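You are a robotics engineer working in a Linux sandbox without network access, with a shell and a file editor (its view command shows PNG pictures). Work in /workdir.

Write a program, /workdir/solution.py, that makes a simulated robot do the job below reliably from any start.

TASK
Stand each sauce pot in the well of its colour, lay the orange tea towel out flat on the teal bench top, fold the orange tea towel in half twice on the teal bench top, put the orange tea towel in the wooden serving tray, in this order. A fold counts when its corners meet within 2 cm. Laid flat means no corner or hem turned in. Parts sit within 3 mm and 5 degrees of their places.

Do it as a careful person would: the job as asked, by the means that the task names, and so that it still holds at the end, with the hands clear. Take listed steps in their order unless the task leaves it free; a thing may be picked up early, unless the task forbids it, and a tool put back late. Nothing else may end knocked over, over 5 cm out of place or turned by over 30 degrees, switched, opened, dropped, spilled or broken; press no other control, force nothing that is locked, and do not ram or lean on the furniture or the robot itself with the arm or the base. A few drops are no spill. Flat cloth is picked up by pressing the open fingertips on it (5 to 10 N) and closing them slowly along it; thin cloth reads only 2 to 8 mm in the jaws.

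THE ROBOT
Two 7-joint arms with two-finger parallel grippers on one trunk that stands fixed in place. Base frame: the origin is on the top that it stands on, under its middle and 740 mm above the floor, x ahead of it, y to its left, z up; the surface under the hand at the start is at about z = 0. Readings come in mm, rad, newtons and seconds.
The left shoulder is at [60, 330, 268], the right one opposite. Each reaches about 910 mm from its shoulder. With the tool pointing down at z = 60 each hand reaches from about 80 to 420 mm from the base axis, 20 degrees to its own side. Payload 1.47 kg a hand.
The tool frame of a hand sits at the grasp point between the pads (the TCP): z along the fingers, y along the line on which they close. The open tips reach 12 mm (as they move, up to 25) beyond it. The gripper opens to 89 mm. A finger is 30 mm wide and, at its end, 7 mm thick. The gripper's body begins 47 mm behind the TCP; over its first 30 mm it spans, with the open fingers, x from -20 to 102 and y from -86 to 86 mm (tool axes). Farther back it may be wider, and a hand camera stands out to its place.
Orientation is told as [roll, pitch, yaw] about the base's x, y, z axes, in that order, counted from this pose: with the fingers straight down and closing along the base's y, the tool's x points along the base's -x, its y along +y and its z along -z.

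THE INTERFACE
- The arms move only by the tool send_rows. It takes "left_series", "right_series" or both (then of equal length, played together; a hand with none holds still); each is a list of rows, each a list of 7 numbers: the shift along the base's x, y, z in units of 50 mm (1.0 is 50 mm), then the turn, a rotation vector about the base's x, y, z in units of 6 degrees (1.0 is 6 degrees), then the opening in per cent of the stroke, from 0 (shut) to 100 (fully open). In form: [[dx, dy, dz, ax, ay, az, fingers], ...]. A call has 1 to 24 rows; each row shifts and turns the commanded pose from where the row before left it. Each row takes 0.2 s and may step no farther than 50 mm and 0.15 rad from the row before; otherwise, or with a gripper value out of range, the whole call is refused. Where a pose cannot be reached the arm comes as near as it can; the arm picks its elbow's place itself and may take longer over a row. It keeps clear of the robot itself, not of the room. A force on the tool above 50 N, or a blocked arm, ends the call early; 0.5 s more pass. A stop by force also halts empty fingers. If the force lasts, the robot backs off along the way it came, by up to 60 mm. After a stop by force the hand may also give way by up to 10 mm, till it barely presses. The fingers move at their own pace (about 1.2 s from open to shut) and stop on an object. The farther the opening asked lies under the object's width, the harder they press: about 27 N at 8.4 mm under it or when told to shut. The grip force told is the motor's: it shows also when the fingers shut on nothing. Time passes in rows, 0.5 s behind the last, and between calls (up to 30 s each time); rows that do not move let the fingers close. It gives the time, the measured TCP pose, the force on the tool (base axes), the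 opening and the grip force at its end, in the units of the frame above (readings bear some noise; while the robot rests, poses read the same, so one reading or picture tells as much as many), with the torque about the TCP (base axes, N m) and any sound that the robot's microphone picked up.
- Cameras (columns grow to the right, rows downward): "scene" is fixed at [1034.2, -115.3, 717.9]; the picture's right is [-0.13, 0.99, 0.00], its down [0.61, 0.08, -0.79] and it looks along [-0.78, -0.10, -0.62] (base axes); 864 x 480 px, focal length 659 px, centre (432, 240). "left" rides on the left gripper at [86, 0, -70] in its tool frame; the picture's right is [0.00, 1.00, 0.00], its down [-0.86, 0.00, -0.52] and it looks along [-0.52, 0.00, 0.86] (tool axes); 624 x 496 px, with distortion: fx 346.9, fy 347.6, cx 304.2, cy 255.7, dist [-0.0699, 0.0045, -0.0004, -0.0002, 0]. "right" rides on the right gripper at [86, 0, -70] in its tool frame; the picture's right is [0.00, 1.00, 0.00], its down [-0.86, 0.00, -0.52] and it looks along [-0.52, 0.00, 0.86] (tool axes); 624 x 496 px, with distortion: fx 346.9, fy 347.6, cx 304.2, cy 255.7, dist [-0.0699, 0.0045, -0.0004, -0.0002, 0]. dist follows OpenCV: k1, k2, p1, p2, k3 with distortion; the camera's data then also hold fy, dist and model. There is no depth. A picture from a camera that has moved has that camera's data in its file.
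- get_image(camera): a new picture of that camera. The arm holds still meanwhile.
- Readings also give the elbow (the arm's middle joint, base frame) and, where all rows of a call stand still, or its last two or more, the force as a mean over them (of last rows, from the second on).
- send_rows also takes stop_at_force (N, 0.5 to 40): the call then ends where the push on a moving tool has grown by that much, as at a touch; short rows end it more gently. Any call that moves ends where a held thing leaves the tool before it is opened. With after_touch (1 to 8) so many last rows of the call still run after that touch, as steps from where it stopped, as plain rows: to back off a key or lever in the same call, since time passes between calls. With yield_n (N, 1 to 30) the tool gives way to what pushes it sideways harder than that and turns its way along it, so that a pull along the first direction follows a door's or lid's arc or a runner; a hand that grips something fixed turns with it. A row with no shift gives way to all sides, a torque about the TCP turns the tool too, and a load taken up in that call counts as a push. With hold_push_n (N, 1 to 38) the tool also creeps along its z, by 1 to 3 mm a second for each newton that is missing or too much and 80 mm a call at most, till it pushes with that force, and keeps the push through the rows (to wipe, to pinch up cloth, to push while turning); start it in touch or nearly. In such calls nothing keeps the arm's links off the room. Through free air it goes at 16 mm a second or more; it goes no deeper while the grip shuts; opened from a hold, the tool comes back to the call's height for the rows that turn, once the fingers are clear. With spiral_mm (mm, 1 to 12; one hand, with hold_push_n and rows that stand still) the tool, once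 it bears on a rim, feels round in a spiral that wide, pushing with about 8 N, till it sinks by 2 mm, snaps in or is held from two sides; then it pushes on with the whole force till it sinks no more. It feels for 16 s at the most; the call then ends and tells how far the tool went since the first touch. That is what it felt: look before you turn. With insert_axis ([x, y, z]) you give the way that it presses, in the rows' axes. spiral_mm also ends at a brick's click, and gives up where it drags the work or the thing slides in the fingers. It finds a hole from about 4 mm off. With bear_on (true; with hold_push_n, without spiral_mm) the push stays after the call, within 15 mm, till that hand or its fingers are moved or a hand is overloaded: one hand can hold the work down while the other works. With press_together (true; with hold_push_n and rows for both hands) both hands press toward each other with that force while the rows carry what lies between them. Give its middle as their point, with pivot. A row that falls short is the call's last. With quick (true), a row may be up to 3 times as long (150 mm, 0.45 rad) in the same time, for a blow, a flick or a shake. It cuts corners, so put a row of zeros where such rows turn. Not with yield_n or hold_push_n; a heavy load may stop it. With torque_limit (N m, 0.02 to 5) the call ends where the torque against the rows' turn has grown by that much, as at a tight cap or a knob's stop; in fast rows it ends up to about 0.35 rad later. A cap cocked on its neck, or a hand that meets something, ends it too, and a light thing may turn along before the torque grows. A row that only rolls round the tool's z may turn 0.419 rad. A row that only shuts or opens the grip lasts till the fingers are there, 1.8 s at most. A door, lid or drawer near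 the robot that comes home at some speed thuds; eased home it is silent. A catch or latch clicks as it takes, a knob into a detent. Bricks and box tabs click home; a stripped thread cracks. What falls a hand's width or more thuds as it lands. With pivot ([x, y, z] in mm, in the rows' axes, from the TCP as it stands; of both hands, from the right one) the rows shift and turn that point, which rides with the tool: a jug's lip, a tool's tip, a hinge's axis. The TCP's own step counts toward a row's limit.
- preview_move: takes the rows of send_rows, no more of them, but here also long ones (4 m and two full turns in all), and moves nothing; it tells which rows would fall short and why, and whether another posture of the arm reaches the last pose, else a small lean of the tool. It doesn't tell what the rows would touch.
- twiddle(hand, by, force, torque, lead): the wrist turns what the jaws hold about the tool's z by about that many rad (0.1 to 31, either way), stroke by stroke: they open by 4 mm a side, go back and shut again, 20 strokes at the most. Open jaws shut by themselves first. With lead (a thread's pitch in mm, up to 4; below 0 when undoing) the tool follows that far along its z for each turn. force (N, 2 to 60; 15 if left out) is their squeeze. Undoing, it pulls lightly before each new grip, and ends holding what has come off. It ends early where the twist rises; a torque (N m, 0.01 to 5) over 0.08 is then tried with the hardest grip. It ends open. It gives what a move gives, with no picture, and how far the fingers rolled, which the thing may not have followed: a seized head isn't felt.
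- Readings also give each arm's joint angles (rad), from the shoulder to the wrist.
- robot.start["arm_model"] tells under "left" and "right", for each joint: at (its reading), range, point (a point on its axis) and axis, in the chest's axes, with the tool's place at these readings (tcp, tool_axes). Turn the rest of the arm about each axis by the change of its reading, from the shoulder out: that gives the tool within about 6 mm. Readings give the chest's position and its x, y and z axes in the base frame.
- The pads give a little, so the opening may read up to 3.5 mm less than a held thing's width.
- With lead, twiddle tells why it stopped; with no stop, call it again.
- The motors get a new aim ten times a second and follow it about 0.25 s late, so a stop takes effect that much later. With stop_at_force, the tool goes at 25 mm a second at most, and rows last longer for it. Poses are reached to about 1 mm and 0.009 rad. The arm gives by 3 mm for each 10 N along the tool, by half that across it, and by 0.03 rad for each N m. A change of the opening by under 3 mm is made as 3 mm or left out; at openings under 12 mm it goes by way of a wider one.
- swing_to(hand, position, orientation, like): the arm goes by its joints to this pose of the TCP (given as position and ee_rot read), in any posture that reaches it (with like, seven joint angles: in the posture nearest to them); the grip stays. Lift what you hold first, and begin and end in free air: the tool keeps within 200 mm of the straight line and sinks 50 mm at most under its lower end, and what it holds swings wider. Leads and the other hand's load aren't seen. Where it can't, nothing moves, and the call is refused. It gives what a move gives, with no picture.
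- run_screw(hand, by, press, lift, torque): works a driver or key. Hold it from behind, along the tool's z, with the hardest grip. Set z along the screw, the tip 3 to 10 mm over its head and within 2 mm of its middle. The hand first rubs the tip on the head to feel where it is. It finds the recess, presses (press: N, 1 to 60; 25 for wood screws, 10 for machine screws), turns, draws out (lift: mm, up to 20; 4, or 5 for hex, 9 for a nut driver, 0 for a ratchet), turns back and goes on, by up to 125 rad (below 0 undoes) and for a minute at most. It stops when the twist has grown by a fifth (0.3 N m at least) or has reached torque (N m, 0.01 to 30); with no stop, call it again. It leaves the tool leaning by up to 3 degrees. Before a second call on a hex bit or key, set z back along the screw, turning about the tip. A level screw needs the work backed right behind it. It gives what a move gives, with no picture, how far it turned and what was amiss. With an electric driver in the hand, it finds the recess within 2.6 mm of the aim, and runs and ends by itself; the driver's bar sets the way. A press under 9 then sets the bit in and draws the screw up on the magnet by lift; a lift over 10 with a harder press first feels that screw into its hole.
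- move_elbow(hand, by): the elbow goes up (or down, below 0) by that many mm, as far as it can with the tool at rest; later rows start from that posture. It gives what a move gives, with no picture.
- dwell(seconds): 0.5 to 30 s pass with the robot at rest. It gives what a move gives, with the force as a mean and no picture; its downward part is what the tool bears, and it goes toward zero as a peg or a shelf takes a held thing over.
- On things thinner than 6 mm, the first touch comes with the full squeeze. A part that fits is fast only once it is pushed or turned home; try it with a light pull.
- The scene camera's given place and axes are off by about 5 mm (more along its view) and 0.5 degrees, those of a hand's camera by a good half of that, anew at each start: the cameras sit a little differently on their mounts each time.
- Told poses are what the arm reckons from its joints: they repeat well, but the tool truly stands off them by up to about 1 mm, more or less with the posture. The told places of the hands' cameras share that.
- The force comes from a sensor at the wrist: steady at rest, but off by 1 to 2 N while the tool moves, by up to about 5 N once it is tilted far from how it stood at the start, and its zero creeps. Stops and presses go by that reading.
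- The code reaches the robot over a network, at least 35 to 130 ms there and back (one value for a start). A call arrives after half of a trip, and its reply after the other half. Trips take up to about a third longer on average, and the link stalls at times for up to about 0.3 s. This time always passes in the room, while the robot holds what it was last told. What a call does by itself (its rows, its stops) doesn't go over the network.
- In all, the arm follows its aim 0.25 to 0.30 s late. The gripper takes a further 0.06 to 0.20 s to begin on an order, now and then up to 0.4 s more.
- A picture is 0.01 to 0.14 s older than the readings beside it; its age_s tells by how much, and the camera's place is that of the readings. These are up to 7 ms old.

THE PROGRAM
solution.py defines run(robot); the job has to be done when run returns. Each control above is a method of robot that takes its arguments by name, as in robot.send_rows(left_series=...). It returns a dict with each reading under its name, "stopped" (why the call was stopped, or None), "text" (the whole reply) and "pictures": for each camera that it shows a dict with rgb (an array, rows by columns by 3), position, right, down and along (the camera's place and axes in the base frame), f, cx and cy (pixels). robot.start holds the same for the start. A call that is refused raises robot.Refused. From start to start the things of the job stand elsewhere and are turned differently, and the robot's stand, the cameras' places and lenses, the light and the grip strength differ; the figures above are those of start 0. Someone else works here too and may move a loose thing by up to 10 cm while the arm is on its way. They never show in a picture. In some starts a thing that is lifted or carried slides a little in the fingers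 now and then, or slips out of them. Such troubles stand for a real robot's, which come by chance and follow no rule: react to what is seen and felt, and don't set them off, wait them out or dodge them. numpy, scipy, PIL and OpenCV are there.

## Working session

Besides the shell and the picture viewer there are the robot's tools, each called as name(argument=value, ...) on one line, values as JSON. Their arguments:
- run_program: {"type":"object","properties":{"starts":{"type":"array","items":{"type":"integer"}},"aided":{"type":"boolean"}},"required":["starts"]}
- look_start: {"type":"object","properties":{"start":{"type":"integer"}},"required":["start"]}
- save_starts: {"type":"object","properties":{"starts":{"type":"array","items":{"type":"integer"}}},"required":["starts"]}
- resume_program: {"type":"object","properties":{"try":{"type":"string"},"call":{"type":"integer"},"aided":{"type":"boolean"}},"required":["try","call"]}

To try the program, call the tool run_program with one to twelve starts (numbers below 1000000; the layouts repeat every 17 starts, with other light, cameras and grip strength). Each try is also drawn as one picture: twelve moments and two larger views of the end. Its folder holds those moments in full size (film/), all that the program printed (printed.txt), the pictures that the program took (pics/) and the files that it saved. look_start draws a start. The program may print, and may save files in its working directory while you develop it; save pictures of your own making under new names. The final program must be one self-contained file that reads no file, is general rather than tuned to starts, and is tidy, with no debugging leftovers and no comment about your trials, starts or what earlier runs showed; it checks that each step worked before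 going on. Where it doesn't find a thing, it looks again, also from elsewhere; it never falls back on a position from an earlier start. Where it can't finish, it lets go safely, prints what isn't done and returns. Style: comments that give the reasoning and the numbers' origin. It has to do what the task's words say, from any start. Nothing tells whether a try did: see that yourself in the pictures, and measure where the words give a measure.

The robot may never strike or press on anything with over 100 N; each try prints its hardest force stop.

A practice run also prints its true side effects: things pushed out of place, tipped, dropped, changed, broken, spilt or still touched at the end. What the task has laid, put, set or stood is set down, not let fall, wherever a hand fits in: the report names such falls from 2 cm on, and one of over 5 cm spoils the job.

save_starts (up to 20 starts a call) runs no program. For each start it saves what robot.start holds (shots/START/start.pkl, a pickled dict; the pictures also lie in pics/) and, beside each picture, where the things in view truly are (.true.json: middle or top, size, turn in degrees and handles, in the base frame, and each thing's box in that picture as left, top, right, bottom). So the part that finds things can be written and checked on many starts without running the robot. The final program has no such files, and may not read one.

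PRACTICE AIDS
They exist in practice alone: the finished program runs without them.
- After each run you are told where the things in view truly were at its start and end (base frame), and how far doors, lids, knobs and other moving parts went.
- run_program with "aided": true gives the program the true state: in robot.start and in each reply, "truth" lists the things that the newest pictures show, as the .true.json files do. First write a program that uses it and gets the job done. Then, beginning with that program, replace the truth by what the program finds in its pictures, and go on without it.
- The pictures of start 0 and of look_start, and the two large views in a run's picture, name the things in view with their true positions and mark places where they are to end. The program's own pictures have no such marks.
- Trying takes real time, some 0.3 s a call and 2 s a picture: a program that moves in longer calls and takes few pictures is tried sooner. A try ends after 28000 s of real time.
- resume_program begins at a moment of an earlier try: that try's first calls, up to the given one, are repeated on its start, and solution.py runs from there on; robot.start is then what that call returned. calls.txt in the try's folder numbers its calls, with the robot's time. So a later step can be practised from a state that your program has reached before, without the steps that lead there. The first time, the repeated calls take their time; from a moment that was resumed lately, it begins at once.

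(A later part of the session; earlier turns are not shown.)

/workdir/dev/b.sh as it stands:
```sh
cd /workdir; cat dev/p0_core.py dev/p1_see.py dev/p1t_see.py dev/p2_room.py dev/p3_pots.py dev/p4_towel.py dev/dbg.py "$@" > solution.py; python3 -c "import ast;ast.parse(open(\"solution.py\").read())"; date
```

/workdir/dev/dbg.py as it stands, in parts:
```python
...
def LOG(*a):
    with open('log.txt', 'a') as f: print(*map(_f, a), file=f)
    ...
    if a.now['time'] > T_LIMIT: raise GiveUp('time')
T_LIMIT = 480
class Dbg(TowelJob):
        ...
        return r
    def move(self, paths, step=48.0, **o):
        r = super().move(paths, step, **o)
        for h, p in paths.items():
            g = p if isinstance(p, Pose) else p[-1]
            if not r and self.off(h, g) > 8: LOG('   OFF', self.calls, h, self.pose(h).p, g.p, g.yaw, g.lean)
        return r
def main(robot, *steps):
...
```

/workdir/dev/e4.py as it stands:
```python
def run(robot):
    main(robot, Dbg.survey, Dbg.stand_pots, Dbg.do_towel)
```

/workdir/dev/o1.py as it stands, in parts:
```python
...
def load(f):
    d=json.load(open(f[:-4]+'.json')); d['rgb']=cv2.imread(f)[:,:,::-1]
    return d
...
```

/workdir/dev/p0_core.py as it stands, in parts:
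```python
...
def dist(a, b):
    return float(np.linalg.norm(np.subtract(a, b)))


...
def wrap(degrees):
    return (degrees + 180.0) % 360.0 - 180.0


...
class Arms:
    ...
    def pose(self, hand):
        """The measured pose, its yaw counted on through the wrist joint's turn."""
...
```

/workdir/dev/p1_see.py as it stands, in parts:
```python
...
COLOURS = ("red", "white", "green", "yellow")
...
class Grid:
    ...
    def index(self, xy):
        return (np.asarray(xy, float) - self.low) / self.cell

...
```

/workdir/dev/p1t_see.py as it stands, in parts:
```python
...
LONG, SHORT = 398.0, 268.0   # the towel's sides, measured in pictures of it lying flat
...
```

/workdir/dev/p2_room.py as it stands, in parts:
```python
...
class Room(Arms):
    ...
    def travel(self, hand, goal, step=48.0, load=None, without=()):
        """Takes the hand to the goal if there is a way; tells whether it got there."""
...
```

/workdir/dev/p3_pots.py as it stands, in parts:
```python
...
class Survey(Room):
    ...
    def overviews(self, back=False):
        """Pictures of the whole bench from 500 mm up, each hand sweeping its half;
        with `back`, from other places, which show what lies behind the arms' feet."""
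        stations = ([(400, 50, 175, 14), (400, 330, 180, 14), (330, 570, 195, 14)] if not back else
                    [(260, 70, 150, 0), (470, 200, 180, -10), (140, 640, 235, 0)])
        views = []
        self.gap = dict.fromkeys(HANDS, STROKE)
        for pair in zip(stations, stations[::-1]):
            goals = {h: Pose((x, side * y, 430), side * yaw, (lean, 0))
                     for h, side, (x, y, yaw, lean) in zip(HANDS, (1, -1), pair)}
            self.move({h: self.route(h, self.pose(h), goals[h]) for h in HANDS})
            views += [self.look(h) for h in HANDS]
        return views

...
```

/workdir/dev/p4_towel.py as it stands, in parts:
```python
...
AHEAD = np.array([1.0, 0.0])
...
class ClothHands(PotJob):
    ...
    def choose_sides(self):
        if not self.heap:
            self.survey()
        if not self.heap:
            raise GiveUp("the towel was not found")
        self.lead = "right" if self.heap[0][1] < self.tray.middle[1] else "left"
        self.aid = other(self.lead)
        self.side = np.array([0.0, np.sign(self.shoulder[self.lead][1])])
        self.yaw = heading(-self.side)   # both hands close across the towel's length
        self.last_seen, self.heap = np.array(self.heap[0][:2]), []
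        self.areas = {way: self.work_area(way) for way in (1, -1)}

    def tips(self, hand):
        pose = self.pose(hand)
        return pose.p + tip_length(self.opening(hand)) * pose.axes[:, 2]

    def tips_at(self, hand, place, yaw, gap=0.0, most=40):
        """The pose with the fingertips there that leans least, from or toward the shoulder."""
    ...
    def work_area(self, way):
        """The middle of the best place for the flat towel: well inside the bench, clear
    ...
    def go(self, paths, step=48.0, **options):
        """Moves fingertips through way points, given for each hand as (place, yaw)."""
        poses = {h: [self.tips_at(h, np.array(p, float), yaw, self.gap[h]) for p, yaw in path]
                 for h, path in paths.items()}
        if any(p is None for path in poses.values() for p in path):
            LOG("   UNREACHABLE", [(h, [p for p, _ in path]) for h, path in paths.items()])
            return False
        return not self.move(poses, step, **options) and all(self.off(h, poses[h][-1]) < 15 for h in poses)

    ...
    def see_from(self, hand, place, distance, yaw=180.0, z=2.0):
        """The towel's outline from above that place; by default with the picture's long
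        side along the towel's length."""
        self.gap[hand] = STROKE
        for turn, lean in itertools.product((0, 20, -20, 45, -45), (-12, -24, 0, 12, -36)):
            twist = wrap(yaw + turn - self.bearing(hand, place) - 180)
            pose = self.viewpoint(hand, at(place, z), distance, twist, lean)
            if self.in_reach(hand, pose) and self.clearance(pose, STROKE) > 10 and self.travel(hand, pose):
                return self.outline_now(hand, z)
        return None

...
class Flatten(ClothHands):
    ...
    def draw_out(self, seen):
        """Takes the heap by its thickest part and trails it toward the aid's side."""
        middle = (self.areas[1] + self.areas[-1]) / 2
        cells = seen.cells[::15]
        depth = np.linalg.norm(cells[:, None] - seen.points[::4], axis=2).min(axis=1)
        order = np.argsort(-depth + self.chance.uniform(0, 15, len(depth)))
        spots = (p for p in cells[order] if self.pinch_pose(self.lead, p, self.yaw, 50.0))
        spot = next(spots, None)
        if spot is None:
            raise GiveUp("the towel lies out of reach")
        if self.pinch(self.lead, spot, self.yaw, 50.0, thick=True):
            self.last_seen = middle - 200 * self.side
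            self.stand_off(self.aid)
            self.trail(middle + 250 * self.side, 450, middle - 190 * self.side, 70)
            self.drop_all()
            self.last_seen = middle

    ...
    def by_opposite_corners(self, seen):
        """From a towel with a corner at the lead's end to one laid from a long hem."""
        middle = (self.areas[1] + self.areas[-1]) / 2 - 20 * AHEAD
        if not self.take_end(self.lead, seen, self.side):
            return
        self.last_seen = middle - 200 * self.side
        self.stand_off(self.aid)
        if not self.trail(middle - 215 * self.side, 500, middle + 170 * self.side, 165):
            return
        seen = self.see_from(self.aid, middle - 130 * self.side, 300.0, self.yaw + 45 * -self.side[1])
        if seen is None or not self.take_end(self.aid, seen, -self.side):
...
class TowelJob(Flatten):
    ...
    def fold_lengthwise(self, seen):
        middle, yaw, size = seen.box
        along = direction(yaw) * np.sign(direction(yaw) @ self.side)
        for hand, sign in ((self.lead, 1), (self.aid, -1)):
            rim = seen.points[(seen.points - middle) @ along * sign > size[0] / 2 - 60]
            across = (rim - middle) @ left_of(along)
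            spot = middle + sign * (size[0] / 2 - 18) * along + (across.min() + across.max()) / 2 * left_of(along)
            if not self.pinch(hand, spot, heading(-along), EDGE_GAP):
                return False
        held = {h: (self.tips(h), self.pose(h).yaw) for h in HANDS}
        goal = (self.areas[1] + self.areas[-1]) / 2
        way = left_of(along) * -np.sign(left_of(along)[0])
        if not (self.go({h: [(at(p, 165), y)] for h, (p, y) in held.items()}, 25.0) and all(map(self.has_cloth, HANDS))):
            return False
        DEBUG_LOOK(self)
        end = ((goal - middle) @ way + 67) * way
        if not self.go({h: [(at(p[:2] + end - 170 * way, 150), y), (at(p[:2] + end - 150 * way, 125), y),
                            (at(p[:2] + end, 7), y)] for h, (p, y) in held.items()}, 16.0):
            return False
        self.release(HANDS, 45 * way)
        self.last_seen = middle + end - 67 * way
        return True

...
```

```bash
cd /workdir; python3 - <<'EOF'
p='dev/p3_pots.py'; s=open(p).read()
s=s.replace("stations = ([(400, 50, 175, 14), (400, 330, 180, 14), (330, 570, 195, 14)] if not back else","stations = ([(400, 50, 175, 14), (400, 330, 180, 14), (410, 400, 180, -12), (330, 570, 195, 14)] if not back else")
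open(p,'w').write(s)
p='dev/dbg.py'; s=open(p).read()
s=s.replace("    def move(self, paths","""    def travel(self, hand, goal, *a, **k):
        r = super().travel(hand, goal, *a, **k)
        if not r: LOG('   no travel', self.calls, hand, self.pose(hand).p, goal.p, goal.yaw, goal.lean)
        return r
    def move(self, paths""")
open(p,'w').write(s)
EOF
sh dev/b.sh dev/e4.py; time python3 dev/mock.py 0; grep -vE "^(rim|take|lowered|check|mount|plan)" /tmp/mock/log.txt | cut -c1-170 | head -50
```

```text
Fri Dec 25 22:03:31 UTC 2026
GIVEUP time
0 t=518 429 [1.6, 2.5, 1.4, 2.0]
survey 7.4 [[-132,-744],[532,-744],[544,-732],[544,532],[532,544],[-132,544],[-144,532],[-144,-732]] ([333,30] 237) ((432 -438 104 0 40) (432 -438 57.9 0 90)) ((red ([139
area 1 [336,-429] 7.4 5.4
area -1 [321,-429] 2.17 0.175
  pic 106 right t 114 (0.176 ([434,-449] 82.8 [226,100]) [35.6,4.2,35.0,4.6] 1) {[[406,-559,1],[433,-379,1],[435,-519,1],[462,-339,1]]}
  pairs ()
FLATTEN draw 114
  pinch right [432,-466] 90 0 -> [432,-466,6] 3 122
  pic 120 right t 135 (0.11 ([333,-358] 89.3 [251,67]) [31.7,26.1,15.9,18.3] 1) {[[314,-459,1],[329,-485,1],[347,-427,1],[339,-454,1]]}
  pairs ()
FLATTEN opposite 135
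  end right [329,-483] [322,-451] True
  pic 123 right t 138 (0.108 ([333,-358] 88.5 [252,65]) [30.0,26.1,16.6,19.9] 1) {[[314,-459,1],[329,-485,1],[347,-427,1],[339,-454,1]]}
  end right [328,-483] [322,-451] True
  pinch right [322,-451] 100 0 -> [322,-451,6] 3 144
  pic 135 left t 158 (0.0624 ([308,-390] 86 [231,48]) [24.7,6.3,27.0,11.5] 0.896) {[[306,-520,1],[309,-599,127],[320,-272,1],[300,-359,1]]}
  end left [323,-275] [321,-309] True
  pic 138 left t 160 (0.0327 ([310,-348] 83.3 [139,42]) [2.5,6.3,24.6,10.2] 0.908) {[[305,-525,1],[309,-599,127],[321,-276,1],[300,-365,1]]}
  end left [325,-280] [322,-314] True
  pinch left [322,-314] 85.1 0 -> [322,-314,6] 3 166
  span 424 -1 (3 3) 169
  pic 155 right t 181 (0.608 ([310,-462] 90 [448,229]) [118,120,10,12] 1) {[[404,-555,1],[234,-670,1],[220,-238,1],[426,-386,1]]}
  options ((0.341 [405,-555]))
   no travel 155 right [224,-459,360] [382,-546,162] 127 [0.0,0.0]
   no travel 155 right [224,-459,360] [382,-546,132] 127 [0.0,0.0]
   no travel 155 right [224,-459,360] [382,-546,102] 127 [0.0,0.0]
   no travel 160 right [224,-459,360] [97,-251,380] 180 [-24.0,0.0]
   no travel 160 right [224,-459,360] [339,-251,367] 180 [12.0,0.0]
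   no travel 160 right [224,-459,360] [330,-203,367] 200 [12.0,0.0]
   no travel 160 right [224,-459,360] [179,-245,393] 160 [-12.0,0.0]
   no travel 160 right [224,-459,360] [103,-217,380] 160 [-24.0,0.0]
   no travel 160 right [224,-459,360] [330,-299,367] 160 [12.0,0.0]
   no travel 160 right [224,-459,360] [32,-191,351] 160 [-36.0,0.0]
   no travel 160 right [224,-459,360] [127,-321,380] 225 [-24.0,0.0]
   no travel 160 right [224,-459,360] [297,-151,367] 225 [12.0,0.0]
   no travel 160 right [224,-459,360] [184,-238,393] 135 [-12.0,0.0]
   no travel 160 right [224,-459,360] [127,-181,380] 135 [-24.0,0.0]
   no travel 160 right [224,-459,360] [297,-351,367] 135 [12.0,0.0]
survey 202 [[-132,-744],[532,-744],[544,-732],[544,532],[532,544],[-132,544],[-144,532],[-144,-732]] ([333,30] 237) ((224 -454 203 0 40) (224 -454 113 0 90)) ((green ([22
area 1 [336,-429] 7.4 5.4
area -1 [321,-429] 2.17 0.175
   no travel 176 right [400,-50,430] [208,-454,422] 180 [-12.0,0.0]
  pic 179 right t 206 (0.607 ([309,-459] 90.4 [453,229]) [118,124,8,13] 1) {[[403,-555,1],[234,-670,1],[205,-233,1],[425,-386,1]]}
  pairs ((3.48 [404,-555] [196,-226]))
FLATTEN draw 206
   no travel 179 right [121,-454,410] [297,-414,111] 90 [0.0,0.0]
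  pic 182 right t 207 (0.608 ([310,-459] 90.6 [452,230]) [118,125,9,12] 1) {[[403,-555,1],[234,-670,1],[205,-233,1],[425,-386,1]]}
  pairs ((3.47 [405,-555] [198,-226]))
FLATTEN opposite 207
  end right [218,-686] [222,-654] True
  pic 185 right t 210 (0.604 ([310,-459] 90.6 [451,230]) [118,125,10,11] 1) {[[403,-555,1],[234,-670,1],[205,-233,1],[425,-386,1]]}
real	0m53.146s
user	0m53.897s
sys	0m1.161s
```

```bash
cd /workdir; python3 - <<'EOF'
p='dev/p4_towel.py'; s=open(p).read()
s=s.replace("(0, 20, -20, 45, -45), (-12, -24, 0, 12, -36))","(0, 20, -20, 45, -45), (0, 12, -12, -24, -36))")
a=s.index("        poses = {h: [self.tips_at(h, np.array(p, float)"); b=s.index("        if any(p is None for path in poses")
s=s[:a]+'''        here = {h: np.r_[self.tips(h), self.pose(h).yaw] for h in paths}
        poses = {h: [] for h in paths}
        for goals in zip(*paths.values()):
            there = {h: np.r_[p, here[h][3] + wrap(yaw - here[h][3])] for h, (p, yaw) in zip(paths, goals)}
            # The lean that keeps a pose in reach changes along the way.
            count = int(max(dist(here[h], there[h]) for h in paths) / 100) + 1
            for h in paths:
                poses[h] += [self.tips_at(h, x[:3], x[3], self.gap[h]) for x in np.linspace(here[h], there[h], count + 1)[1:]]
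            here = there
'''+s[b:]
s=s.replace("        self.areas = {way: self.work_area(way) for way in (1, -1)}\n","        self.areas = {way: self.work_area(way) for way in (1, -1)}\n        self.middle = (self.areas[1] + self.areas[-1]) / 2\n")
s=s.replace("        middle = (self.areas[1] + self.areas[-1]) / 2\n        cells","        middle = self.middle + 25 * AHEAD\n        cells")
s=s.replace("(self.areas[1] + self.areas[-1]) / 2 - 20 * AHEAD","self.middle + 15 * AHEAD").replace("goal = (self.areas[1] + self.areas[-1]) / 2","goal = self.middle")
open(p,'w').write(s)
p='dev/dbg.py'; s=open(p).read()
s=s.replace("T_LIMIT = 480","T_LIMIT = 420")
open(p,'w').write(s)
EOF
cat > dev/e5.py <<'EOF'
def run(robot):
    def skip(j):
        j.pots = {}; j.well_colours = list(COLOURS)
        j.is_flat = lambda seen: seen.area > 0.72 * LONG * SHORT
    main(robot, Dbg.survey, skip, Dbg.do_towel)
EOF
sh dev/b.sh dev/e5.py; for k in 0 13 11 12; do python3 dev/mock.py $k; grep -vE "^(rim|take|lowered|check|mount|plan|  pic|survey|  end|  corner|  pairs|  scene)" /tmp/mock/log.txt | cut -c1-150 | head -34; done
```

```text
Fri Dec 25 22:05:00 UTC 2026
0 t=180 137 [188.7, 494.4, 294.3, 232.8]
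area 1 [336,-429] 7.4 5.4
area -1 [336,-414] 2.15 0.151
FLATTEN draw 10
  pinch right [432,-472] 90 0 -> [432,-472,6] 3 18.2
FLATTEN opposite 32.2
  pinch right [357,-439] 105 0 -> [357,-439,6] 3 41
  pinch left [352,-305] 85.9 0 -> [352,-305,6] 3 62.4
  span 424 -1 (3 3) 65.8
  options ((1.07 [404,-519]))
  pinch right [380,-511] 126 0 -> [380,-511,7] 3 85
  span 321 1 (3 3) 88.4
FOLD1 103
  pinch right [339,-575] 90 0 -> [339,-575,7] 3 110
  pinch left [339,-238] 90 0 -> [339,-238,7] 3 115
FOLD2 130
  pinch right [345,-415] 180 0 -> [345,-415,6] 3 136
TRAY left [354,-297] 180 147 [0.54,0.84] 1.85
  pinch left [354,-297] 180 0 -> [354,-297,6] 3 160
END 176 {[[293,-140,1],[285,-65,1],[290,-147,1],[289,-59,1]]}
done 180 15.2
13 t=202 155 [601.4, 669.2, 399.3, 267.4]
area 1 [329,-356] 30.8 30.8
area -1 [299,-446] 8.28 6.28
FLATTEN draw 11
  pinch right [376,-592] 90 0 -> [376,-592,6] 3 19.2
FLATTEN opposite 33
  pinch right [334,-406] 76.8 0 -> [334,-406,6] 3 42.4
  pinch left [324,-295] 75.9 0 -> [324,-295,6] 3 64
  span 407 -1 (3 3) 67.4
  options ()
FLATTEN hem 88.8
  pinch right [384,-589] 114 0 -> [384,-588,7] 3 95.8
  pinch left [240,-274] 113 0 -> [240,-274,7] 3 103
  span 346 1 (3 3) 106
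FOLD1 121
  pinch right [332,-526] 90 0 -> [332,-526,7] 3 128
  pinch left [331,-186] 90 0 -> [331,-186,7] 3 133
FOLD2 148
  pinch right [326,-360] 180 0 -> [326,-360,6] 3 154
TRAY right [347,-246] 177 179 [0.02,1.0] 2.71
  pinch right [347,-246] 177 0 -> [347,-246,6] 3 179
END 197 {[[308,-260,1],[302,-165,1],[193,-24,1],[169,197,1]]}
done 202 15.7
11 t=200 155 [468.9, 486.2, 376.9, 311.4]
area 1 [336,-12] 6.5 0
area -1 [336,18] 7.57 0.0667
FLATTEN draw 8.6
  pinch right [384,-90] 90 0 -> [384,-90,6] 3 16.8
FLATTEN opposite 30.8
  pinch right [371,-182] 111 0 -> [371,-182,6] 3 39.4
  pinch left [346,113] 71.6 0 -> [346,114,6] 3 60.2
  span 398 -1 (3 3) 63.6
  options ()
FLATTEN hem 84.8
  pinch right [362,-195] 80.8 0 -> [362,-195,7] 3 92.6
  pinch left [405,146] 83.6 0 -> [405,146,7] 3 100
  span 345 1 (3 3) 104
FOLD1 118
  pinch right [339,-181] 90 0 -> [339,-181,7] 3 125
  pinch left [340,169] 90 0 -> [340,169,7] 3 130
FOLD2 146
  pinch right [337,-7] 180 0 -> [337,-7,6] 3 151
TRAY left [358,108] 173 86 [1.0,-0.07] 8.92
  pinch left [358,108] 173 0 -> [358,108,6] 3 177
END 198 {[[218,500,1],[184,494,1],[257,469,1],[177,507,1]]}
done 200 17.8
12 t=233 183 [576.2, 384.6, 355.8, 628.7]
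area 1 [329,-259] 41.3 37.8
area -1 [299,-244] 25 9.04
FLATTEN draw 9.2
  pinch right [394,-247] 90 0 -> [394,-247,6] 3 17.4
FLATTEN opposite 31.4
  pinch right [334,-263] 72.9 0 -> [334,-263,6] 3 41
  pinch left [327,-145] 78.7 0 -> [327,-145,6] 3 62
  span 407 -1 (3 3) 65.4
  options ()
FLATTEN hem 87
   no travel 76 right [326,-266,416] [273,-462,162] 68.6 [0.0,0.0]
  pinch right [273,-460] 61.9 0 -> [273,-460,7] 3 95
  pinch left [337,-124] 78.9 0 -> [337,-124,7] 3 102
  span 418 1 (3 3) 106
FLATTEN hem 120
  pinch right [407,-488] 115 0 -> [407,-488,7] 3 128
  pinch left [250,-182] 118 0 -> [250,-182,7] 3 134
  span 345 -1 (3 3) 138
FOLD1 153
  pinch right [296,-414] 90 0 -> [296,-414,7] 3 159
  pinch left [296,-62] 90 0 -> [296,-62,7] 3 165
FOLD2 180
  pinch right [308,-237] 180 0 -> [308,-237,6] 3 186
TRAY left [281,-122] 8.18 -181 [-0.02,-1.0] 5.68
  pinch left [281,-122] 8.18 0 -> [281,-122,6] 3 211
END 230 {[[349,296,1],[370,261,1],[353,284,1],[378,261,1]]}
done 233 18.4
```

```bash
cd /workdir; sh dev/b.sh dev/e4.py
```

```text
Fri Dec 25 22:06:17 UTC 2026
```

run_program(starts=[0,2,3,5,11,12,13,15], aided=true)

```text
start 0: the program ran to its end; ended at 490 s after 318 calls; force stops 0; side effects: pressed on wall fence with the arm or base; picture: runs/014_start0/film.png
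truly, at the start (base frame, mm): wooden serving tray middle [315.0, 2.0, 16.0], turned 147.0 degrees; chilli sauce pot middle [140.0, -229.0, 30.0], turned 8.0 degrees; garlic sauce pot middle [127.0, -590.0, 30.0], turned -80.0 degrees; mint sauce pot middle [235.0, -384.0, 30.0], turned 55.0 degrees; mango sauce pot middle [4.0, -208.0, 30.0], turned 60.0 degrees; orange tea towel middle [434.0, -449.0, 29.0], its own corners [[491.0, -539.0, 7.0], [401.0, -488.0, 1.0], [467.0, -402.0, 1.0], [462.0, -511.0, 45.0]], 15% lying open; teal bench top top [200.0, -100.0, 0.0], turned 90.0 degrees; serving tray top [332.0, 28.0, 6.0], turned 147.0 degrees
truly, at the end (base frame, mm): wooden serving tray middle [316.0, 1.0, 16.0], turned 147.0 degrees; chilli sauce pot middle [310.0, -143.0, 36.0], turned -45.0 degrees; garlic sauce pot middle [270.0, -117.0, 36.0], turned -9.0 degrees; mint sauce pot middle [228.0, -91.0, 36.0], turned 128.0 degrees; mango sauce pot middle [187.0, -64.0, 36.0], turned 83.0 degrees; orange tea towel middle [240.0, -429.0, 4.0], its own corners [[236.0, -198.0, 7.0], [391.0, -554.0, 6.0], [152.0, -659.0, 13.0], [324.0, -343.0, 1.0]], 59% lying open; teal bench top top [200.0, -100.0, 0.0], turned 90.0 degrees; serving tray top [333.0, 27.0, 6.0], turned 147.0 degrees
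GIVEUP time

start 2: the program ran to its end; ended at 457 s after 289 calls; force stops 0; side effects: none; picture: runs/014_start2/film.png
truly, at the start (base frame, mm): wooden serving tray middle [335.0, 169.0, 16.0], turned -131.0 degrees; chilli sauce pot middle [10.0, -235.0, 30.0], turned -164.0 degrees; garlic sauce pot middle [175.0, -246.0, 30.0], turned 37.0 degrees; mint sauce pot middle [38.0, -81.0, 30.0], turned -168.0 degrees; mango sauce pot middle [275.0, -89.0, 30.0], turned 121.0 degrees; orange tea towel middle [449.0, -344.0, 28.0], its own corners [[487.0, -450.0, 6.0], [397.0, -357.0, 1.0], [527.0, -293.0, 8.0], [471.0, -416.0, 34.0]], 17% lying open; teal bench top top [200.0, 0.0, 0.0], turned 90.0 degrees; serving tray top [311.0, 189.0, 6.0], turned -131.0 degrees
truly, at the end (base frame, mm): wooden serving tray middle [335.0, 169.0, 16.0], turned -131.0 degrees; chilli sauce pot middle [477.0, 144.0, 36.0], turned 178.0 degrees; garlic sauce pot middle [446.0, 107.0, 36.0], turned 28.0 degrees; mint sauce pot middle [415.0, 69.0, 36.0], turned -61.0 degrees; mango sauce pot middle [382.0, 33.0, 36.0], turned 141.0 degrees; orange tea towel middle [210.0, -303.0, 11.0], its own corners [[288.0, -437.0, 1.0], [213.0, -83.0, 2.0], [202.0, -153.0, 1.0], [224.0, -506.0, 10.0]], 28% lying open; teal bench top top [200.0, 0.0, 0.0], turned 90.0 degrees; serving tray top [311.0, 189.0, 6.0], turned -131.0 degrees
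GIVEUP time

start 3: the program ran to its end; ended at 446 s after 281 calls; force stops 0; side effects: pressed on wall fence with the arm or base; picture: runs/014_start3/film.png
truly, at the start (base frame, mm): wooden serving tray middle [296.0, 346.0, 16.0], turned -173.0 degrees; chilli sauce pot middle [114.0, -611.0, 30.0], turned -29.0 degrees; garlic sauce pot middle [187.0, -378.0, 30.0], turned -73.0 degrees; mint sauce pot middle [166.0, -239.0, 30.0], turned 95.0 degrees; mango sauce pot middle [197.0, -84.0, 30.0], turned -78.0 degrees; orange tea towel middle [377.0, -481.0, 22.0], its own corners [[418.0, -584.0, 15.0], [346.0, -497.0, 1.0], [434.0, -456.0, 19.0], [328.0, -570.0, 38.0]], 25% lying open; teal bench top top [200.0, -100.0, 0.0], turned 90.0 degrees; serving tray top [293.0, 377.0, 6.0], turned -173.0 degrees
truly, at the end (base frame, mm): wooden serving tray middle [297.0, 346.0, 16.0], turned -173.0 degrees; chilli sauce pot middle [386.0, 231.0, 36.0], turned 39.0 degrees; garlic sauce pot middle [338.0, 224.0, 36.0], turned -125.0 degrees; mint sauce pot middle [289.0, 219.0, 36.0], turned 92.0 degrees; mango sauce pot middle [240.0, 213.0, 36.0], turned -66.0 degrees; orange tea towel middle [210.0, -358.0, 14.0], its own corners [[270.0, -141.0, 8.0], [263.0, -500.0, 1.0], [199.0, -548.0, 6.0], [251.0, -321.0, 1.0]], 29% lying open; teal bench top top [200.0, -100.0, 0.0], turned 90.0 degrees; serving tray top [293.0, 376.0, 6.0], turned -173.0 degrees
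GIVEUP time

start 5: the program ran to its end; ended at 448 s after 286 calls; force stops 0; side effects: pressed on wall fence with the arm or base; pressed on teal bench shade with the arm or base; picture: runs/014_start5/film.png
truly, at the start (base frame, mm): wooden serving tray middle [296.0, 358.0, 16.0], turned 176.0 degrees; chilli sauce pot middle [202.0, -255.0, 30.0], turned 144.0 degrees; garlic sauce pot middle [148.0, -28.0, 30.0], turned -109.0 degrees; mint sauce pot middle [46.0, -230.0, 30.0], turned -71.0 degrees; mango sauce pot middle [179.0, 141.0, 30.0], turned 63.0 degrees; orange tea towel middle [385.0, -144.0, 23.0], its own corners [[450.0, -245.0, 23.0], [361.0, -162.0, 1.0], [464.0, -102.0, 23.0], [346.0, -229.0, 13.0]], 26% lying open; serving tray top [298.0, 389.0, 6.0], turned 176.0 degrees
truly, at the end (base frame, mm): wooden serving tray middle [297.0, 358.0, 16.0], turned 176.0 degrees; chilli sauce pot middle [363.0, 228.0, 36.0], turned 118.0 degrees; garlic sauce pot middle [314.0, 231.0, 36.0], turned -54.0 degrees; mint sauce pot middle [266.0, 235.0, 36.0], turned -126.0 degrees; mango sauce pot middle [217.0, 238.0, 36.0], turned 62.0 degrees; orange tea towel middle [172.0, 25.0, 11.0], its own corners [[198.0, 200.0, 1.0], [220.0, -184.0, 1.0], [152.0, -143.0, 1.0], [97.0, 188.0, 1.0]], 36% lying open; teal bench top top [150.0, 150.0, 0.0], turned 90.0 degrees; serving tray top [299.0, 389.0, 6.0], turned 176.0 degrees
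GIVEUP time

start 11: the program ran to its end; ended at 431 s after 265 calls; force stops 0; side effects: pressed on wall fence with the arm or base; picture: runs/014_start11/film.png
truly, at the start (base frame, mm): wooden serving tray middle [256.0, 500.0, 16.0], turned 86.0 degrees; chilli sauce pot middle [216.0, -24.0, 30.0], turned -127.0 degrees; garlic sauce pot middle [143.0, -2.0, 30.0], turned -38.0 degrees; mint sauce pot middle [141.0, 155.0, 30.0], turned -158.0 degrees; mango sauce pot middle [257.0, 293.0, 30.0], turned 77.0 degrees; orange tea towel middle [380.0, -130.0, 28.0], its own corners [[404.0, -228.0, 6.0], [342.0, -149.0, 1.0], [441.0, -108.0, 12.0], [377.0, -206.0, 42.0]], 17% lying open; teal bench top top [200.0, 150.0, 0.0], turned 90.0 degrees; serving tray top [286.0, 497.0, 6.0], turned 86.0 degrees
truly, at the end (base frame, mm): wooden serving tray middle [256.0, 503.0, 16.0], turned 84.0 degrees; chilli sauce pot middle [124.0, 444.0, 36.0], turned -8.0 degrees; garlic sauce pot middle [128.0, 491.0, 36.0], turned 93.0 degrees; mint sauce pot middle [134.0, 541.0, 36.0], turned -27.0 degrees; mango sauce pot middle [139.0, 589.0, 36.0], turned 160.0 degrees; orange tea towel middle [215.0, 67.0, 13.0], its own corners [[192.0, -109.0, 1.0], [219.0, 152.0, 1.0], [250.0, 233.0, 1.0], [220.0, -114.0, 14.0]], 26% lying open; teal bench top top [200.0, 150.0, 0.0], turned 90.0 degrees; serving tray top [286.0, 500.0, 6.0], turned 84.0 degrees
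GIVEUP time

start 12: the program ran to its end; ended at 471 s after 306 calls; force stops 0; side effects: orange towel is still touched; pressed on wall fence with the arm or base; picture: runs/014_start12/film.png
truly, at the start (base frame, mm): wooden serving tray middle [347.0, 223.0, 16.0], turned -1.0 degrees; chilli sauce pot middle [202.0, -222.0, 30.0], turned -130.0 degrees; garlic sauce pot middle [242.0, -27.0, 30.0], turned -39.0 degrees; mint sauce pot middle [108.0, 111.0, 30.0], turned -158.0 degrees; mango sauce pot middle [91.0, -188.0, 30.0], turned -128.0 degrees; orange tea towel middle [392.0, -268.0, 23.0], its own corners [[451.0, -355.0, 13.0], [366.0, -292.0, 1.0], [438.0, -226.0, 24.0], [358.0, -344.0, 1.0]], 25% lying open; teal bench top top [150.0, 100.0, 0.0], turned 90.0 degrees; serving tray top [347.0, 192.0, 6.0], turned -1.0 degrees
truly, at the end (base frame, mm): wooden serving tray middle [347.0, 223.0, 16.0], turned -1.0 degrees; chilli sauce pot middle [276.0, 348.0, 36.0], turned -58.0 degrees; garlic sauce pot middle [324.0, 349.0, 36.0], turned 28.0 degrees; mint sauce pot middle [372.0, 347.0, 36.0], turned -78.0 degrees; mango sauce pot middle [422.0, 347.0, 36.0], turned -74.0 degrees; orange tea towel middle [182.0, -257.0, 17.0], its own corners [[291.0, -121.0, 5.0], [171.0, -455.0, 10.0], [173.0, -339.0, 1.0], [175.0, -126.0, 1.0]], 41% lying open; teal bench top top [150.0, 100.0, 0.0], turned 90.0 degrees; serving tray top [346.0, 192.0, 6.0], turned -1.0 degrees
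GIVEUP time

start 13: the program ran to its end; ended at 455 s after 292 calls; force stops 0; side effects: none; picture: runs/014_start13/film.png
truly, at the start (base frame, mm): wooden serving tray middle [167.0, 76.0, 16.0], turned 179.0 degrees; chilli sauce pot middle [100.0, -636.0, 30.0], turned -94.0 degrees; garlic sauce pot middle [234.0, -717.0, 30.0], turned 145.0 degrees; mint sauce pot middle [179.0, -446.0, 30.0], turned -157.0 degrees; mango sauce pot middle [172.0, -303.0, 30.0], turned 83.0 degrees; orange tea towel middle [373.0, -614.0, 25.0], its own corners [[446.0, -718.0, 19.0], [351.0, -634.0, 1.0], [419.0, -594.0, 19.0], [328.0, -699.0, 1.0]], 23% lying open; teal bench top top [150.0, -250.0, 0.0], turned 90.0 degrees; serving tray top [167.0, 107.0, 6.0], turned 179.0 degrees
truly, at the end (base frame, mm): wooden serving tray middle [167.0, 76.0, 16.0], turned 179.0 degrees; chilli sauce pot middle [238.0, -50.0, 36.0], turned 15.0 degrees; garlic sauce pot middle [189.0, -49.0, 36.0], turned -114.0 degrees; mint sauce pot middle [141.0, -49.0, 36.0], turned -81.0 degrees; mango sauce pot middle [91.0, -47.0, 36.0], turned 109.0 degrees; orange tea towel middle [215.0, -451.0, 11.0], its own corners [[220.0, -689.0, 1.0], [273.0, -379.0, 1.0], [213.0, -242.0, 1.0], [264.0, -472.0, 1.0]], 28% lying open; teal bench top top [150.0, -250.0, 0.0], turned 90.0 degrees; serving tray top [167.0, 107.0, 6.0], turned 179.0 degrees
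GIVEUP time

start 15: the program ran to its end; ended at 446 s after 293 calls; force stops 0; side effects: none; picture: runs/014_start15/film.png
truly, at the start (base frame, mm): wooden serving tray middle [286.0, 318.0, 16.0], turned 18.0 degrees; chilli sauce pot middle [232.0, -383.0, 30.0], turned -61.0 degrees; garlic sauce pot middle [272.0, -183.0, 30.0], turned 45.0 degrees; mint sauce pot middle [64.0, -213.0, 30.0], turned -126.0 degrees; mango sauce pot middle [322.0, -10.0, 30.0], turned -19.0 degrees; orange tea towel middle [385.0, -353.0, 28.0], its own corners [[431.0, -444.0, 4.0], [357.0, -383.0, 1.0], [444.0, -304.0, 1.0], [397.0, -433.0, 42.0]], 17% lying open; teal bench top top [200.0, 0.0, 0.0], turned 90.0 degrees; serving tray top [296.0, 288.0, 6.0], turned 18.0 degrees
truly, at the end (base frame, mm): wooden serving tray middle [287.0, 319.0, 16.0], turned 18.0 degrees; chilli sauce pot middle [179.0, 415.0, 36.0], turned -60.0 degrees; garlic sauce pot middle [225.0, 431.0, 36.0], turned 145.0 degrees; mint sauce pot middle [270.0, 445.0, 36.0], turned -56.0 degrees; mango sauce pot middle [316.0, 460.0, 36.0], turned 60.0 degrees; orange tea towel middle [218.0, -375.0, 16.0], its own corners [[197.0, -539.0, 1.0], [228.0, -354.0, 1.0], [222.0, -152.0, 1.0], [224.0, -522.0, 43.0]], 26% lying open; teal bench top top [200.0, 0.0, 0.0], turned 90.0 degrees; serving tray top [296.0, 289.0, 6.0], turned 18.0 degrees
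GIVEUP time
```

```bash
cd /workdir; grep -vE "^(rim|take|lowered|check|mount|plan|survey|  pairs|  scene)" runs/014_start3/log.txt | sed -E 's/\{\[\[.*\]\] /{/' | cut -c1-140 | head -70
```

```text
   ELBOW 24 left [-100,288,515]
   STOP 92 stopped in row 4 (left hand): it sank and bears again, or is held from two sides; the commanded pose is now th
spiral -0.359 time: 136.7
left_position: [339.9, 223.9, 62.3]
left_ee_rot: [0.005, -0.267, 2.766]
left_contact_force: [0.0, 0.1, 0.4]
left_mean force: [-1.62, 0.99, 3.57]
left_torque: [-0.05, 0.08, 0.01]
left_openi
   STOP 99 stopped in row 7 (right hand): the arm was blocked (forearm on something outside); the commanded pose is now t
   no travel 99 right [186,-628,216] [117,-607,131] 102 [0.0,0.0]
ELBOW aside right -121 (-82.1 -307 529)
   now (-41.1 -280 543) time: 148.9
left_position: [328.1, 626.8, 379.4]
left_ee_rot: [0.005, -0.002, -2.306]
left_contact_f
   STOP 105 stopped in row 8 (right hand): the arm was blocked; the commanded pose is now the measured one
   no travel 105 right [160,-605,189] [112,-586,128] 102 [-15.0,0.0]
   STOP 107 stopped in row 2 (right hand): the arm was blocked; the commanded pose is now the measured one
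   no travel 107 right [165,-606,196] [328,-627,380] 132 [0.0,0.0]
   STOP 108 stopped in row 2 (right hand): the arm was blocked (forearm on something outside); the commanded pose is now t
   ELBOW 130 left [-105,329,516]
area 1 [343,-407] 1.26 1.26
area -1 [343,-287] 0.216 0.216
   ELBOW 133 left [-106,325,515]
  pic 134 right t 198 (0.262 ([355,-479] 76.2 [242,165]) [22.5,27.9,43.2,38.5] 0.966) {64 [[418,-584,15],[346,-497,1],[434,-456,19],[328,-57
FLATTEN draw 198
   ELBOW 136 left [-106,326,515]
   ELBOW 137 left [-106,326,515]
   ELBOW 138 left [-106,326,515]
   ELBOW 139 left [-106,326,515]
  pinch right [348,-454] 90 0 -> [348,-455,5] 3.5 210
   ELBOW 140 left [-106,326,515]
   ELBOW 141 left [-106,326,515]
   ELBOW 142 left [-107,326,515]
   ELBOW 143 left [-106,326,515]
   ELBOW 144 left [-106,326,515]
   ELBOW 145 left [-106,326,515]
ELBOW aside right 110 (-5 -240 544)
   ELBOW 146 left [-106,326,515]
   now (16 -280 558) time: 224.1
left_position: [307.2, 224.7, 242.2]
left_ee_rot: [0.0, -0.002, 2.738]
left_contact_forc
   ELBOW 148 left [-106,326,515]
  pic 149 right t 227 (0.24 ([389,-192] 69.7 [201,192]) [4.3,82.2,10.2,47.8] 0.961) {57 [[325,-274,17],[422,-307,3],[358,-175,1],[313,-225,4
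FLATTEN opposite 227
  end right [437,-316] [428,-286] True
   ELBOW 151 left [-106,326,515]
  pic 152 right t 231 (0.25 ([391,-181] 89.1 [263,150]) [11.5,68.5,29.6,44.1] 0.67) {57 [[325,-274,17],[422,-307,3],[358,-175,1],[313,-225,4
  end right [445,-313] [435,-283] True
   ELBOW 154 left [-106,326,515]
   ELBOW 155 left [-106,326,515]
   ELBOW 156 left [-106,326,515]
   ELBOW 157 left [-106,326,515]
  pinch right [435,-283] 109 0 -> [436,-283,3] 3.5 244
   ELBOW 158 left [-106,326,515]
   ELBOW 159 left [-106,326,515]
   ELBOW 160 left [-106,326,515]
  pic 163 left t 256 (0.271 ([303,-343] 48.2 [252,151]) [21.3,36.6,7.7,68.1] 0.624) {169 [[376,-361,1],[352,-550,123],[360,-426,1],[338,-204
  end left [335,-205] [334,-236] True
  pic 166 left t 259 (0.141 ([337,-275] 177 [170,141]) [62.9,55.8,2.4,2.8] 0.671) {169 [[376,-361,1],[352,-550,123],[360,-426,1],[338,-204,3
  end left [337,-204] [335,-235] True
  pinch left [335,-235] 85.6 0 -> [335,-238,2] 2.9 273
  span 408 -1 (2.9 1.9) 283
  pic 184 right t 298 (0.574 ([304,-334] 87.9 [430,236]) [126,128,13,19] 0.989) {22 [[393,-256,2],[215,-546,1],[428,-380,1],[219,-83,22]] 0.
  options ((1.7 [422,-376]))
  pic 187 right t 301 (0.535 ([305,-323] 88.7 [435,242]) [121,147,13,21] 0.624) {22 [[393,-256,2],[215,-546,1],[428,-380,1],[219,-83,22]] 0.
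  corner right [427,-376] 92.4 1.07 True
  pinch right [402,-371] 133 0 -> [403,-371,2] 2.9 308
```

```bash
cd /workdir; cat > dev/tl.sh <<'EOF'
# towel log without truth
sed -n '/^area 1/,$p' runs/$1/log.txt | grep -vE "^(survey|  pairs|  scene|   ELBOW|left_|right_|   now|  end|area)" | sed -E 's/\{[^{}]*\]\] /{/' | sed -E 's/ \(\[[^)]*\)//' | cut -c1-${2:-120}
EOF
sh dev/tl.sh 014_start3 | tail -n +15; python3 dev/o1.py v/a.png 4 1.7 $(grep -E "^  pic" runs/014_start3/log.txt | awk '{printf "runs/014_start3/pics/%03d_%s.png ", $2, $3}' | cut -d' ' -f1-16) || ls runs/014_start3/pics
```

```text
  pic 187 right t 301 (0.535 [121,147,13,21] 0.624) {0.55}
  corner right [427,-376] 92.4 1.07 True
  pinch right [402,-371] 133 0 -> [403,-371,2] 2.9 308
  span 333 1 (2.9 2.9) 315
   STOP 197 stopped in row 6 (right hand): the arm was blocked (forearm on something outside); the commanded pose is now
   STOP 198 stopped in row 1 (right hand): the arm was blocked (forearm on something outside); the commanded pose is now
  pic 205 right t 330 (0.429 [25.7,75.6,41.5,61.5] 0.863) {0.4}
  pic 210 right t 333 (0.428 [27.7,75.0,41.8,61.9] 0.865) {0.4}
FLATTEN draw 333
   no travel 210 right [350,-334,393] [198,-406,109] 270 [-21.0,0.0]
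  pic 213 right t 334 (0.429 [25.9,75.4,42.3,64.6] 0.864) {0.4}
FLATTEN opposite 334
   STOP 215 stopped in row 9 (right hand): the arm was blocked (forearm on something outside); the commanded pose is now
   no travel 215 right [257,-457,220] [213,-493,161] 111 [0.0,0.0]
   STOP 217 stopped in row 3 (right hand): the arm was blocked; the commanded pose is now the measured one
   no travel 217 right [244,-468,192] [213,-493,131] 111 [0.0,0.0]
   STOP 219 stopped in row 2 (right hand): the arm was blocked (forearm on something outside); the commanded pose is now
   no travel 219 right [241,-470,184] [213,-493,101] 111 [0.0,0.0]
  pic 222 right t 344 (0.428 [27.9,75.2,41.6,63.1] 0.87) {0.4}
FLATTEN draw 344
   no travel 222 right [335,-336,367] [198,-388,109] 270 [-21.0,0.0]
  pic 223 right t 344 (0.429 [27.2,75.8,40.9,63.0] 0.868) {0.4}
FLATTEN opposite 344
  pic 226 right t 347 (0.337 [53.7,80.6,48.8,31.1] 0.631) {0.4}
  pinch right [223,-487] 119 0 -> [225,-489,4] 2.6 360
  pic 239 left t 375 (0.259 [65.7,47.4,26.6,10.2] 0.768) {0.29}
  pic 242 left t 377 (0.0955 [36.5,41.2,7.9,2.3] 0.77) {0.29}
  pinch left [330,-163] 104 0 -> [332,-165,1] 4.5 390
  span 443 -1 (3.8 2.6) 399
  pic 260 right t 413 (0.572 [130,103,14,2] 0.956) {0.56}
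  options ((1.38 [400,-401]))
  pic 263 right t 415 (0.502 [112,136,11,7] 0.614) {0.56}
  corner right [404,-400] 86.8 0.851 True
  pinch right [380,-392] 128 0 -> [382,-392,2] 2.6 422
  span 344 1 (3.8 2.6) 429
   OFF 273 left [207,-230,297] [168,-229,289] 90 [0.0,0.0]
   OFF 273 right [198,-574,295] [168,-573,289] 90 [0.0,0.0]
   OFF 274 left [207,-230,297] [207,-230,49] 90.1 [0.0,0.0]
   OFF 274 right [199,-573,267] [198,-574,49] 90 [0.0,0.0]
GIVEUP time
done 446 28.5
000_left.json
000_left.png
000_right.json
000_right.png
000_scene.json
000_scene.png
005_left.json
005_left.png
006_right.json
006_right.png
009_left.json
009_left.png
010_right.json
010_right.png
012_left.json
012_left.png
013_right.json
013_right.png
016_left.json
016_left.png
017_right.json
017_right.png
023_left.json
023_left.png
027_left.json
027_left.png
031_left.json
031_left.png
038_right.json
038_right.png
042_right.json
042_right.png
045_right.json
045_right.png
050_right.json
050_right.png
060_right.json
060_right.png
072_right.json
072_right.png
081_right.json
081_right.png
097_left.json
097_left.png
106_left.json
106_left.png
136_right.json
136_right.png
145_right.json
145_right.png
157_left.json
157_left.png
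160_right.json
160_right.png
178_right.json
178_right.png
181_right.json
181_right.png
193_left.json
193_left.png
197_left.json
197_left.png
207_scene.json
207_scene.png
216_right.json
216_right.png
220_right.json
220_right.png
229_scene.json
229_scene.png
239_right.json
239_right.png
245_right.json
245_right.png
248_right.json
248_right.png
257_right.json
257_right.png
258_right.json
258_right.png
261_right.json
261_right.png
276_left.json
276_left.png
279_left.json
279_left.png
289_scene.json
289_scene.png
298_right.json
298_right.png
301_right.json
301_right.png
310_scene.json
310_scene.pngTraceback (most recent call last):
  File "/workdir/dev/o1.py", line 26, in <module>
    mont(sys.argv[1],[draw(f,cell=float(sys.argv[3])) for f in sys.argv[4:]],int(sys.argv[2]))
                      ~~~~^^^^^^^^^^^^^^^^^^^^^^^^^^^
  File "/workdir/dev/o1.py", line 8, in draw
    v=View(load(f)); o=Outline(v,bench,tray)
           ~~~~^^^
  File "/workdir/dev/o1.py", line 5, in load
    d=json.load(open(f[:-4]+'.json')); d['rgb']=cv2.imread(f)[:,:,::-1]
                ~~~~^^^^^^^^^^^^^^^^
FileNotFoundError: [Errno 2] No such file or directory: 'runs/014_start3/pics/134_right.json'
```

```bash
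cd /workdir; sed -n '110,124p' runs/014_start3/calls.txt | cut -c1-200; python3 - <<'EOF'
import pickle
s=pickle.load(open('/workdir/shots/3/start.pkl','rb'))
for k,v in s['arm_model']['right'].items(): print(k,v)
EOF
for k in 0 2 5 11 12 13 15; do echo == $k; grep -E "STOP|OFF|aside|UNREACH" runs/014_start$k/log.txt | cut -c1-110 | sed -E 's/stopped in row [0-9]+ //' | head -9; done
```

```text
110 160.8 s preview_move
111 160.9 s preview_move
112 163.1 s send_rows
113 163.2 s get_image
114 164.7 s send_rows
115 166.2 s send_rows
116 167.0 s send_rows
117 167.2 s preview_move
118 172.8 s send_rows
119 177.2 s send_rows
120 177.3 s get_image
121 178.7 s send_rows
122 179.6 s send_rows
123 180.4 s send_rows
124 182.3 s send_rows
at [-1.45648, -0.26581, -0.0089, 2.0094, -0.00209, 1.39731, 1.67639]
range [[-3.05433, 3.05433], [-2.02458, 2.05949], [-3.05433, 3.05433], [-0.05236, 3.15905], [-3.05433, 3.05433], [-1.65806, 3.10669], [-3.05433, 3.05433]]
point [[60.0, -330.0, 0.0], [60.0, -330.0, 0.0], [51.2, -253.5, 282.7], [56.5, -303.9, 296.5], [93.5, -652.7, 314.0], [93.5, -652.7, 314.0], [101.6, -728.3, 217.0]]
axis [[0.0, 0.0, 1.0], [0.9935, 0.114, 0.0], [-0.03, 0.261, 0.9649], [0.9944, 0.1056, 0.0023], [0.1044, -0.9796, -0.1719], [0.9944, 0.1059, 0.0002], [0.0003, -0.0006, -1.0]]
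slides [False, False, False, False, False, False, False]
tcp [101.6, -728.4, 67.2]
tool_axes [[-1.0, -0.0005, -0.0003], [-0.0005, 1.0, -0.0006], [0.0003, -0.0006, -1.0]]
== 0
   STOP 78 (right hand): the arm was blocked (forearm on something outside); the commanded p
   STOP 83 (right hand): the arm was blocked (forearm on something outside); the commanded po
   OFF 252 left [367,-369,66] [367,-372,73] 88.5 [-14.5,-6.8]
   STOP 277 (right hand): the arm was blocked (upper arm on something outside); the commande
ELBOW aside right -157 (-127 -434 475)
   OFF 310 left [218,-248,42] [204,-248,29] 90 [0.0,0.0]
   OFF 313 left [219,-248,74] [219,-248,123] 89.9 [0.11,0.17]
   OFF 313 right [204,-643,87] [204,-643,125] 89.8 [0.11,0.0]
== 2
   OFF 98 right [14,-225,62] [12,-229,55] 246 [30.0,0.0]
   OFF 99 right [13,-225,62] [12,-229,55] 246 [30.0,0.0]
   STOP 182 (right hand): the arm was blocked; the commanded pose is now the measured one
   STOP 198 (right hand): the arm was blocked (forearm on something outside); the commanded p
   STOP 259 (right hand): the arm was blocked; the commanded pose is now the measured one
   STOP 261 (right hand): the arm was blocked (forearm on something outside); the commanded p
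   STOP 263 (right hand): the arm was blocked; the commanded pose is now the measured one
   STOP 271 (right hand): the arm was blocked; the commanded pose is now the measured one
   STOP 278 (right hand): the arm was blocked (forearm on something outside); the commanded p
== 5
ELBOW aside right 113 (-18.2 -246 543)
   STOP 190 (right hand): the arm was blocked (forearm on something outside); the commanded p
ELBOW aside right -142 (-144 -291 481)
   UNREACHABLE ((left ([127,130,265])) (right ([127,-179,265])))
   STOP 261 (right hand): the arm was blocked (forearm on something outside); the commanded p
   STOP 262 (right hand): the arm was blocked (forearm on something outside); the commanded p
ELBOW aside right -130 (-136 -307 491)
   STOP 279 (right hand): the arm was blocked (upper arm on something outside); the commanded
   STOP 280 (right hand): the arm was blocked (upper arm on something outside); the commanded
== 11
   STOP 18 (left hand): the arm was blocked (forearm on something outside); the commanded pos
   STOP 20 (left hand): the arm was blocked (forearm on something outside); the commanded pos
   STOP 22 (left hand): the arm was blocked (forearm on something outside); the commanded pos
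   STOP 27 (left hand): the arm was blocked (forearm on something outside); the commanded pos
   STOP 62 (left hand): the arm was blocked (forearm on something outside); the commanded pos
   STOP 64 (left hand): the arm was blocked (forearm on something outside); the commanded pos
   STOP 81 (left hand): it sank and bears again, or is held from two sides; the commanded pos
   STOP 121 (left hand): the arm was blocked (forearm on something outside); the commanded po
ELBOW aside right -248 (60.9 -625 307)
== 12
ELBOW aside right -128 (-145 -231 460)
ELBOW aside right 124 (-94.1 -329 523)
ELBOW aside right -167 (69 -498 513)
   OFF 282 right [186,-358,32] [157,-358,32] 90.2 [4.1,19.6]
   STOP 299 (right hand): the arm was blocked (forearm on something outside); the commanded p
== 13
ELBOW aside right 128 (-90 -377 521)
ELBOW aside right -115 (-25 -408 542)
ELBOW aside right -110 (-111 -320 511)
   OFF 181 left [361,-309,67] [363,-311,74] 80.9 [-3.3,-2.26]
ELBOW aside right -110 (-54 -334 543)
ELBOW aside right -135 (-93 -305 522)
   OFF 240 left [224,-257,68] [182,-257,29] 90 [0.0,0.0]
   OFF 240 right [214,-658,59] [182,-657,29] 90 [0.0,0.0]
   OFF 278 left [340,-329,67] [340,-332,74] 88.2 [-7.3,-3.3]
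== 15
ELBOW aside left -113 (40.1 80.9 430)
   STOP 70 (left hand): the arm was blocked (upper arm on something outside); the commanded 
ELBOW aside left 202 (-143 450 450)
   STOP 71 stopped (left hand): the arm was blocked; the commanded pose is now the measured one
   STOP 73 (left hand): the arm was blocked (upper arm on something outside); the commanded p
ELBOW aside left 198 (-129 456 461)
ELBOW aside left 208 (-119 465 464)
ELBOW aside left 149 (-39.9 442 525)
   STOP 112 (left hand): the arm was blocked (upper arm on something outside); the commanded
```

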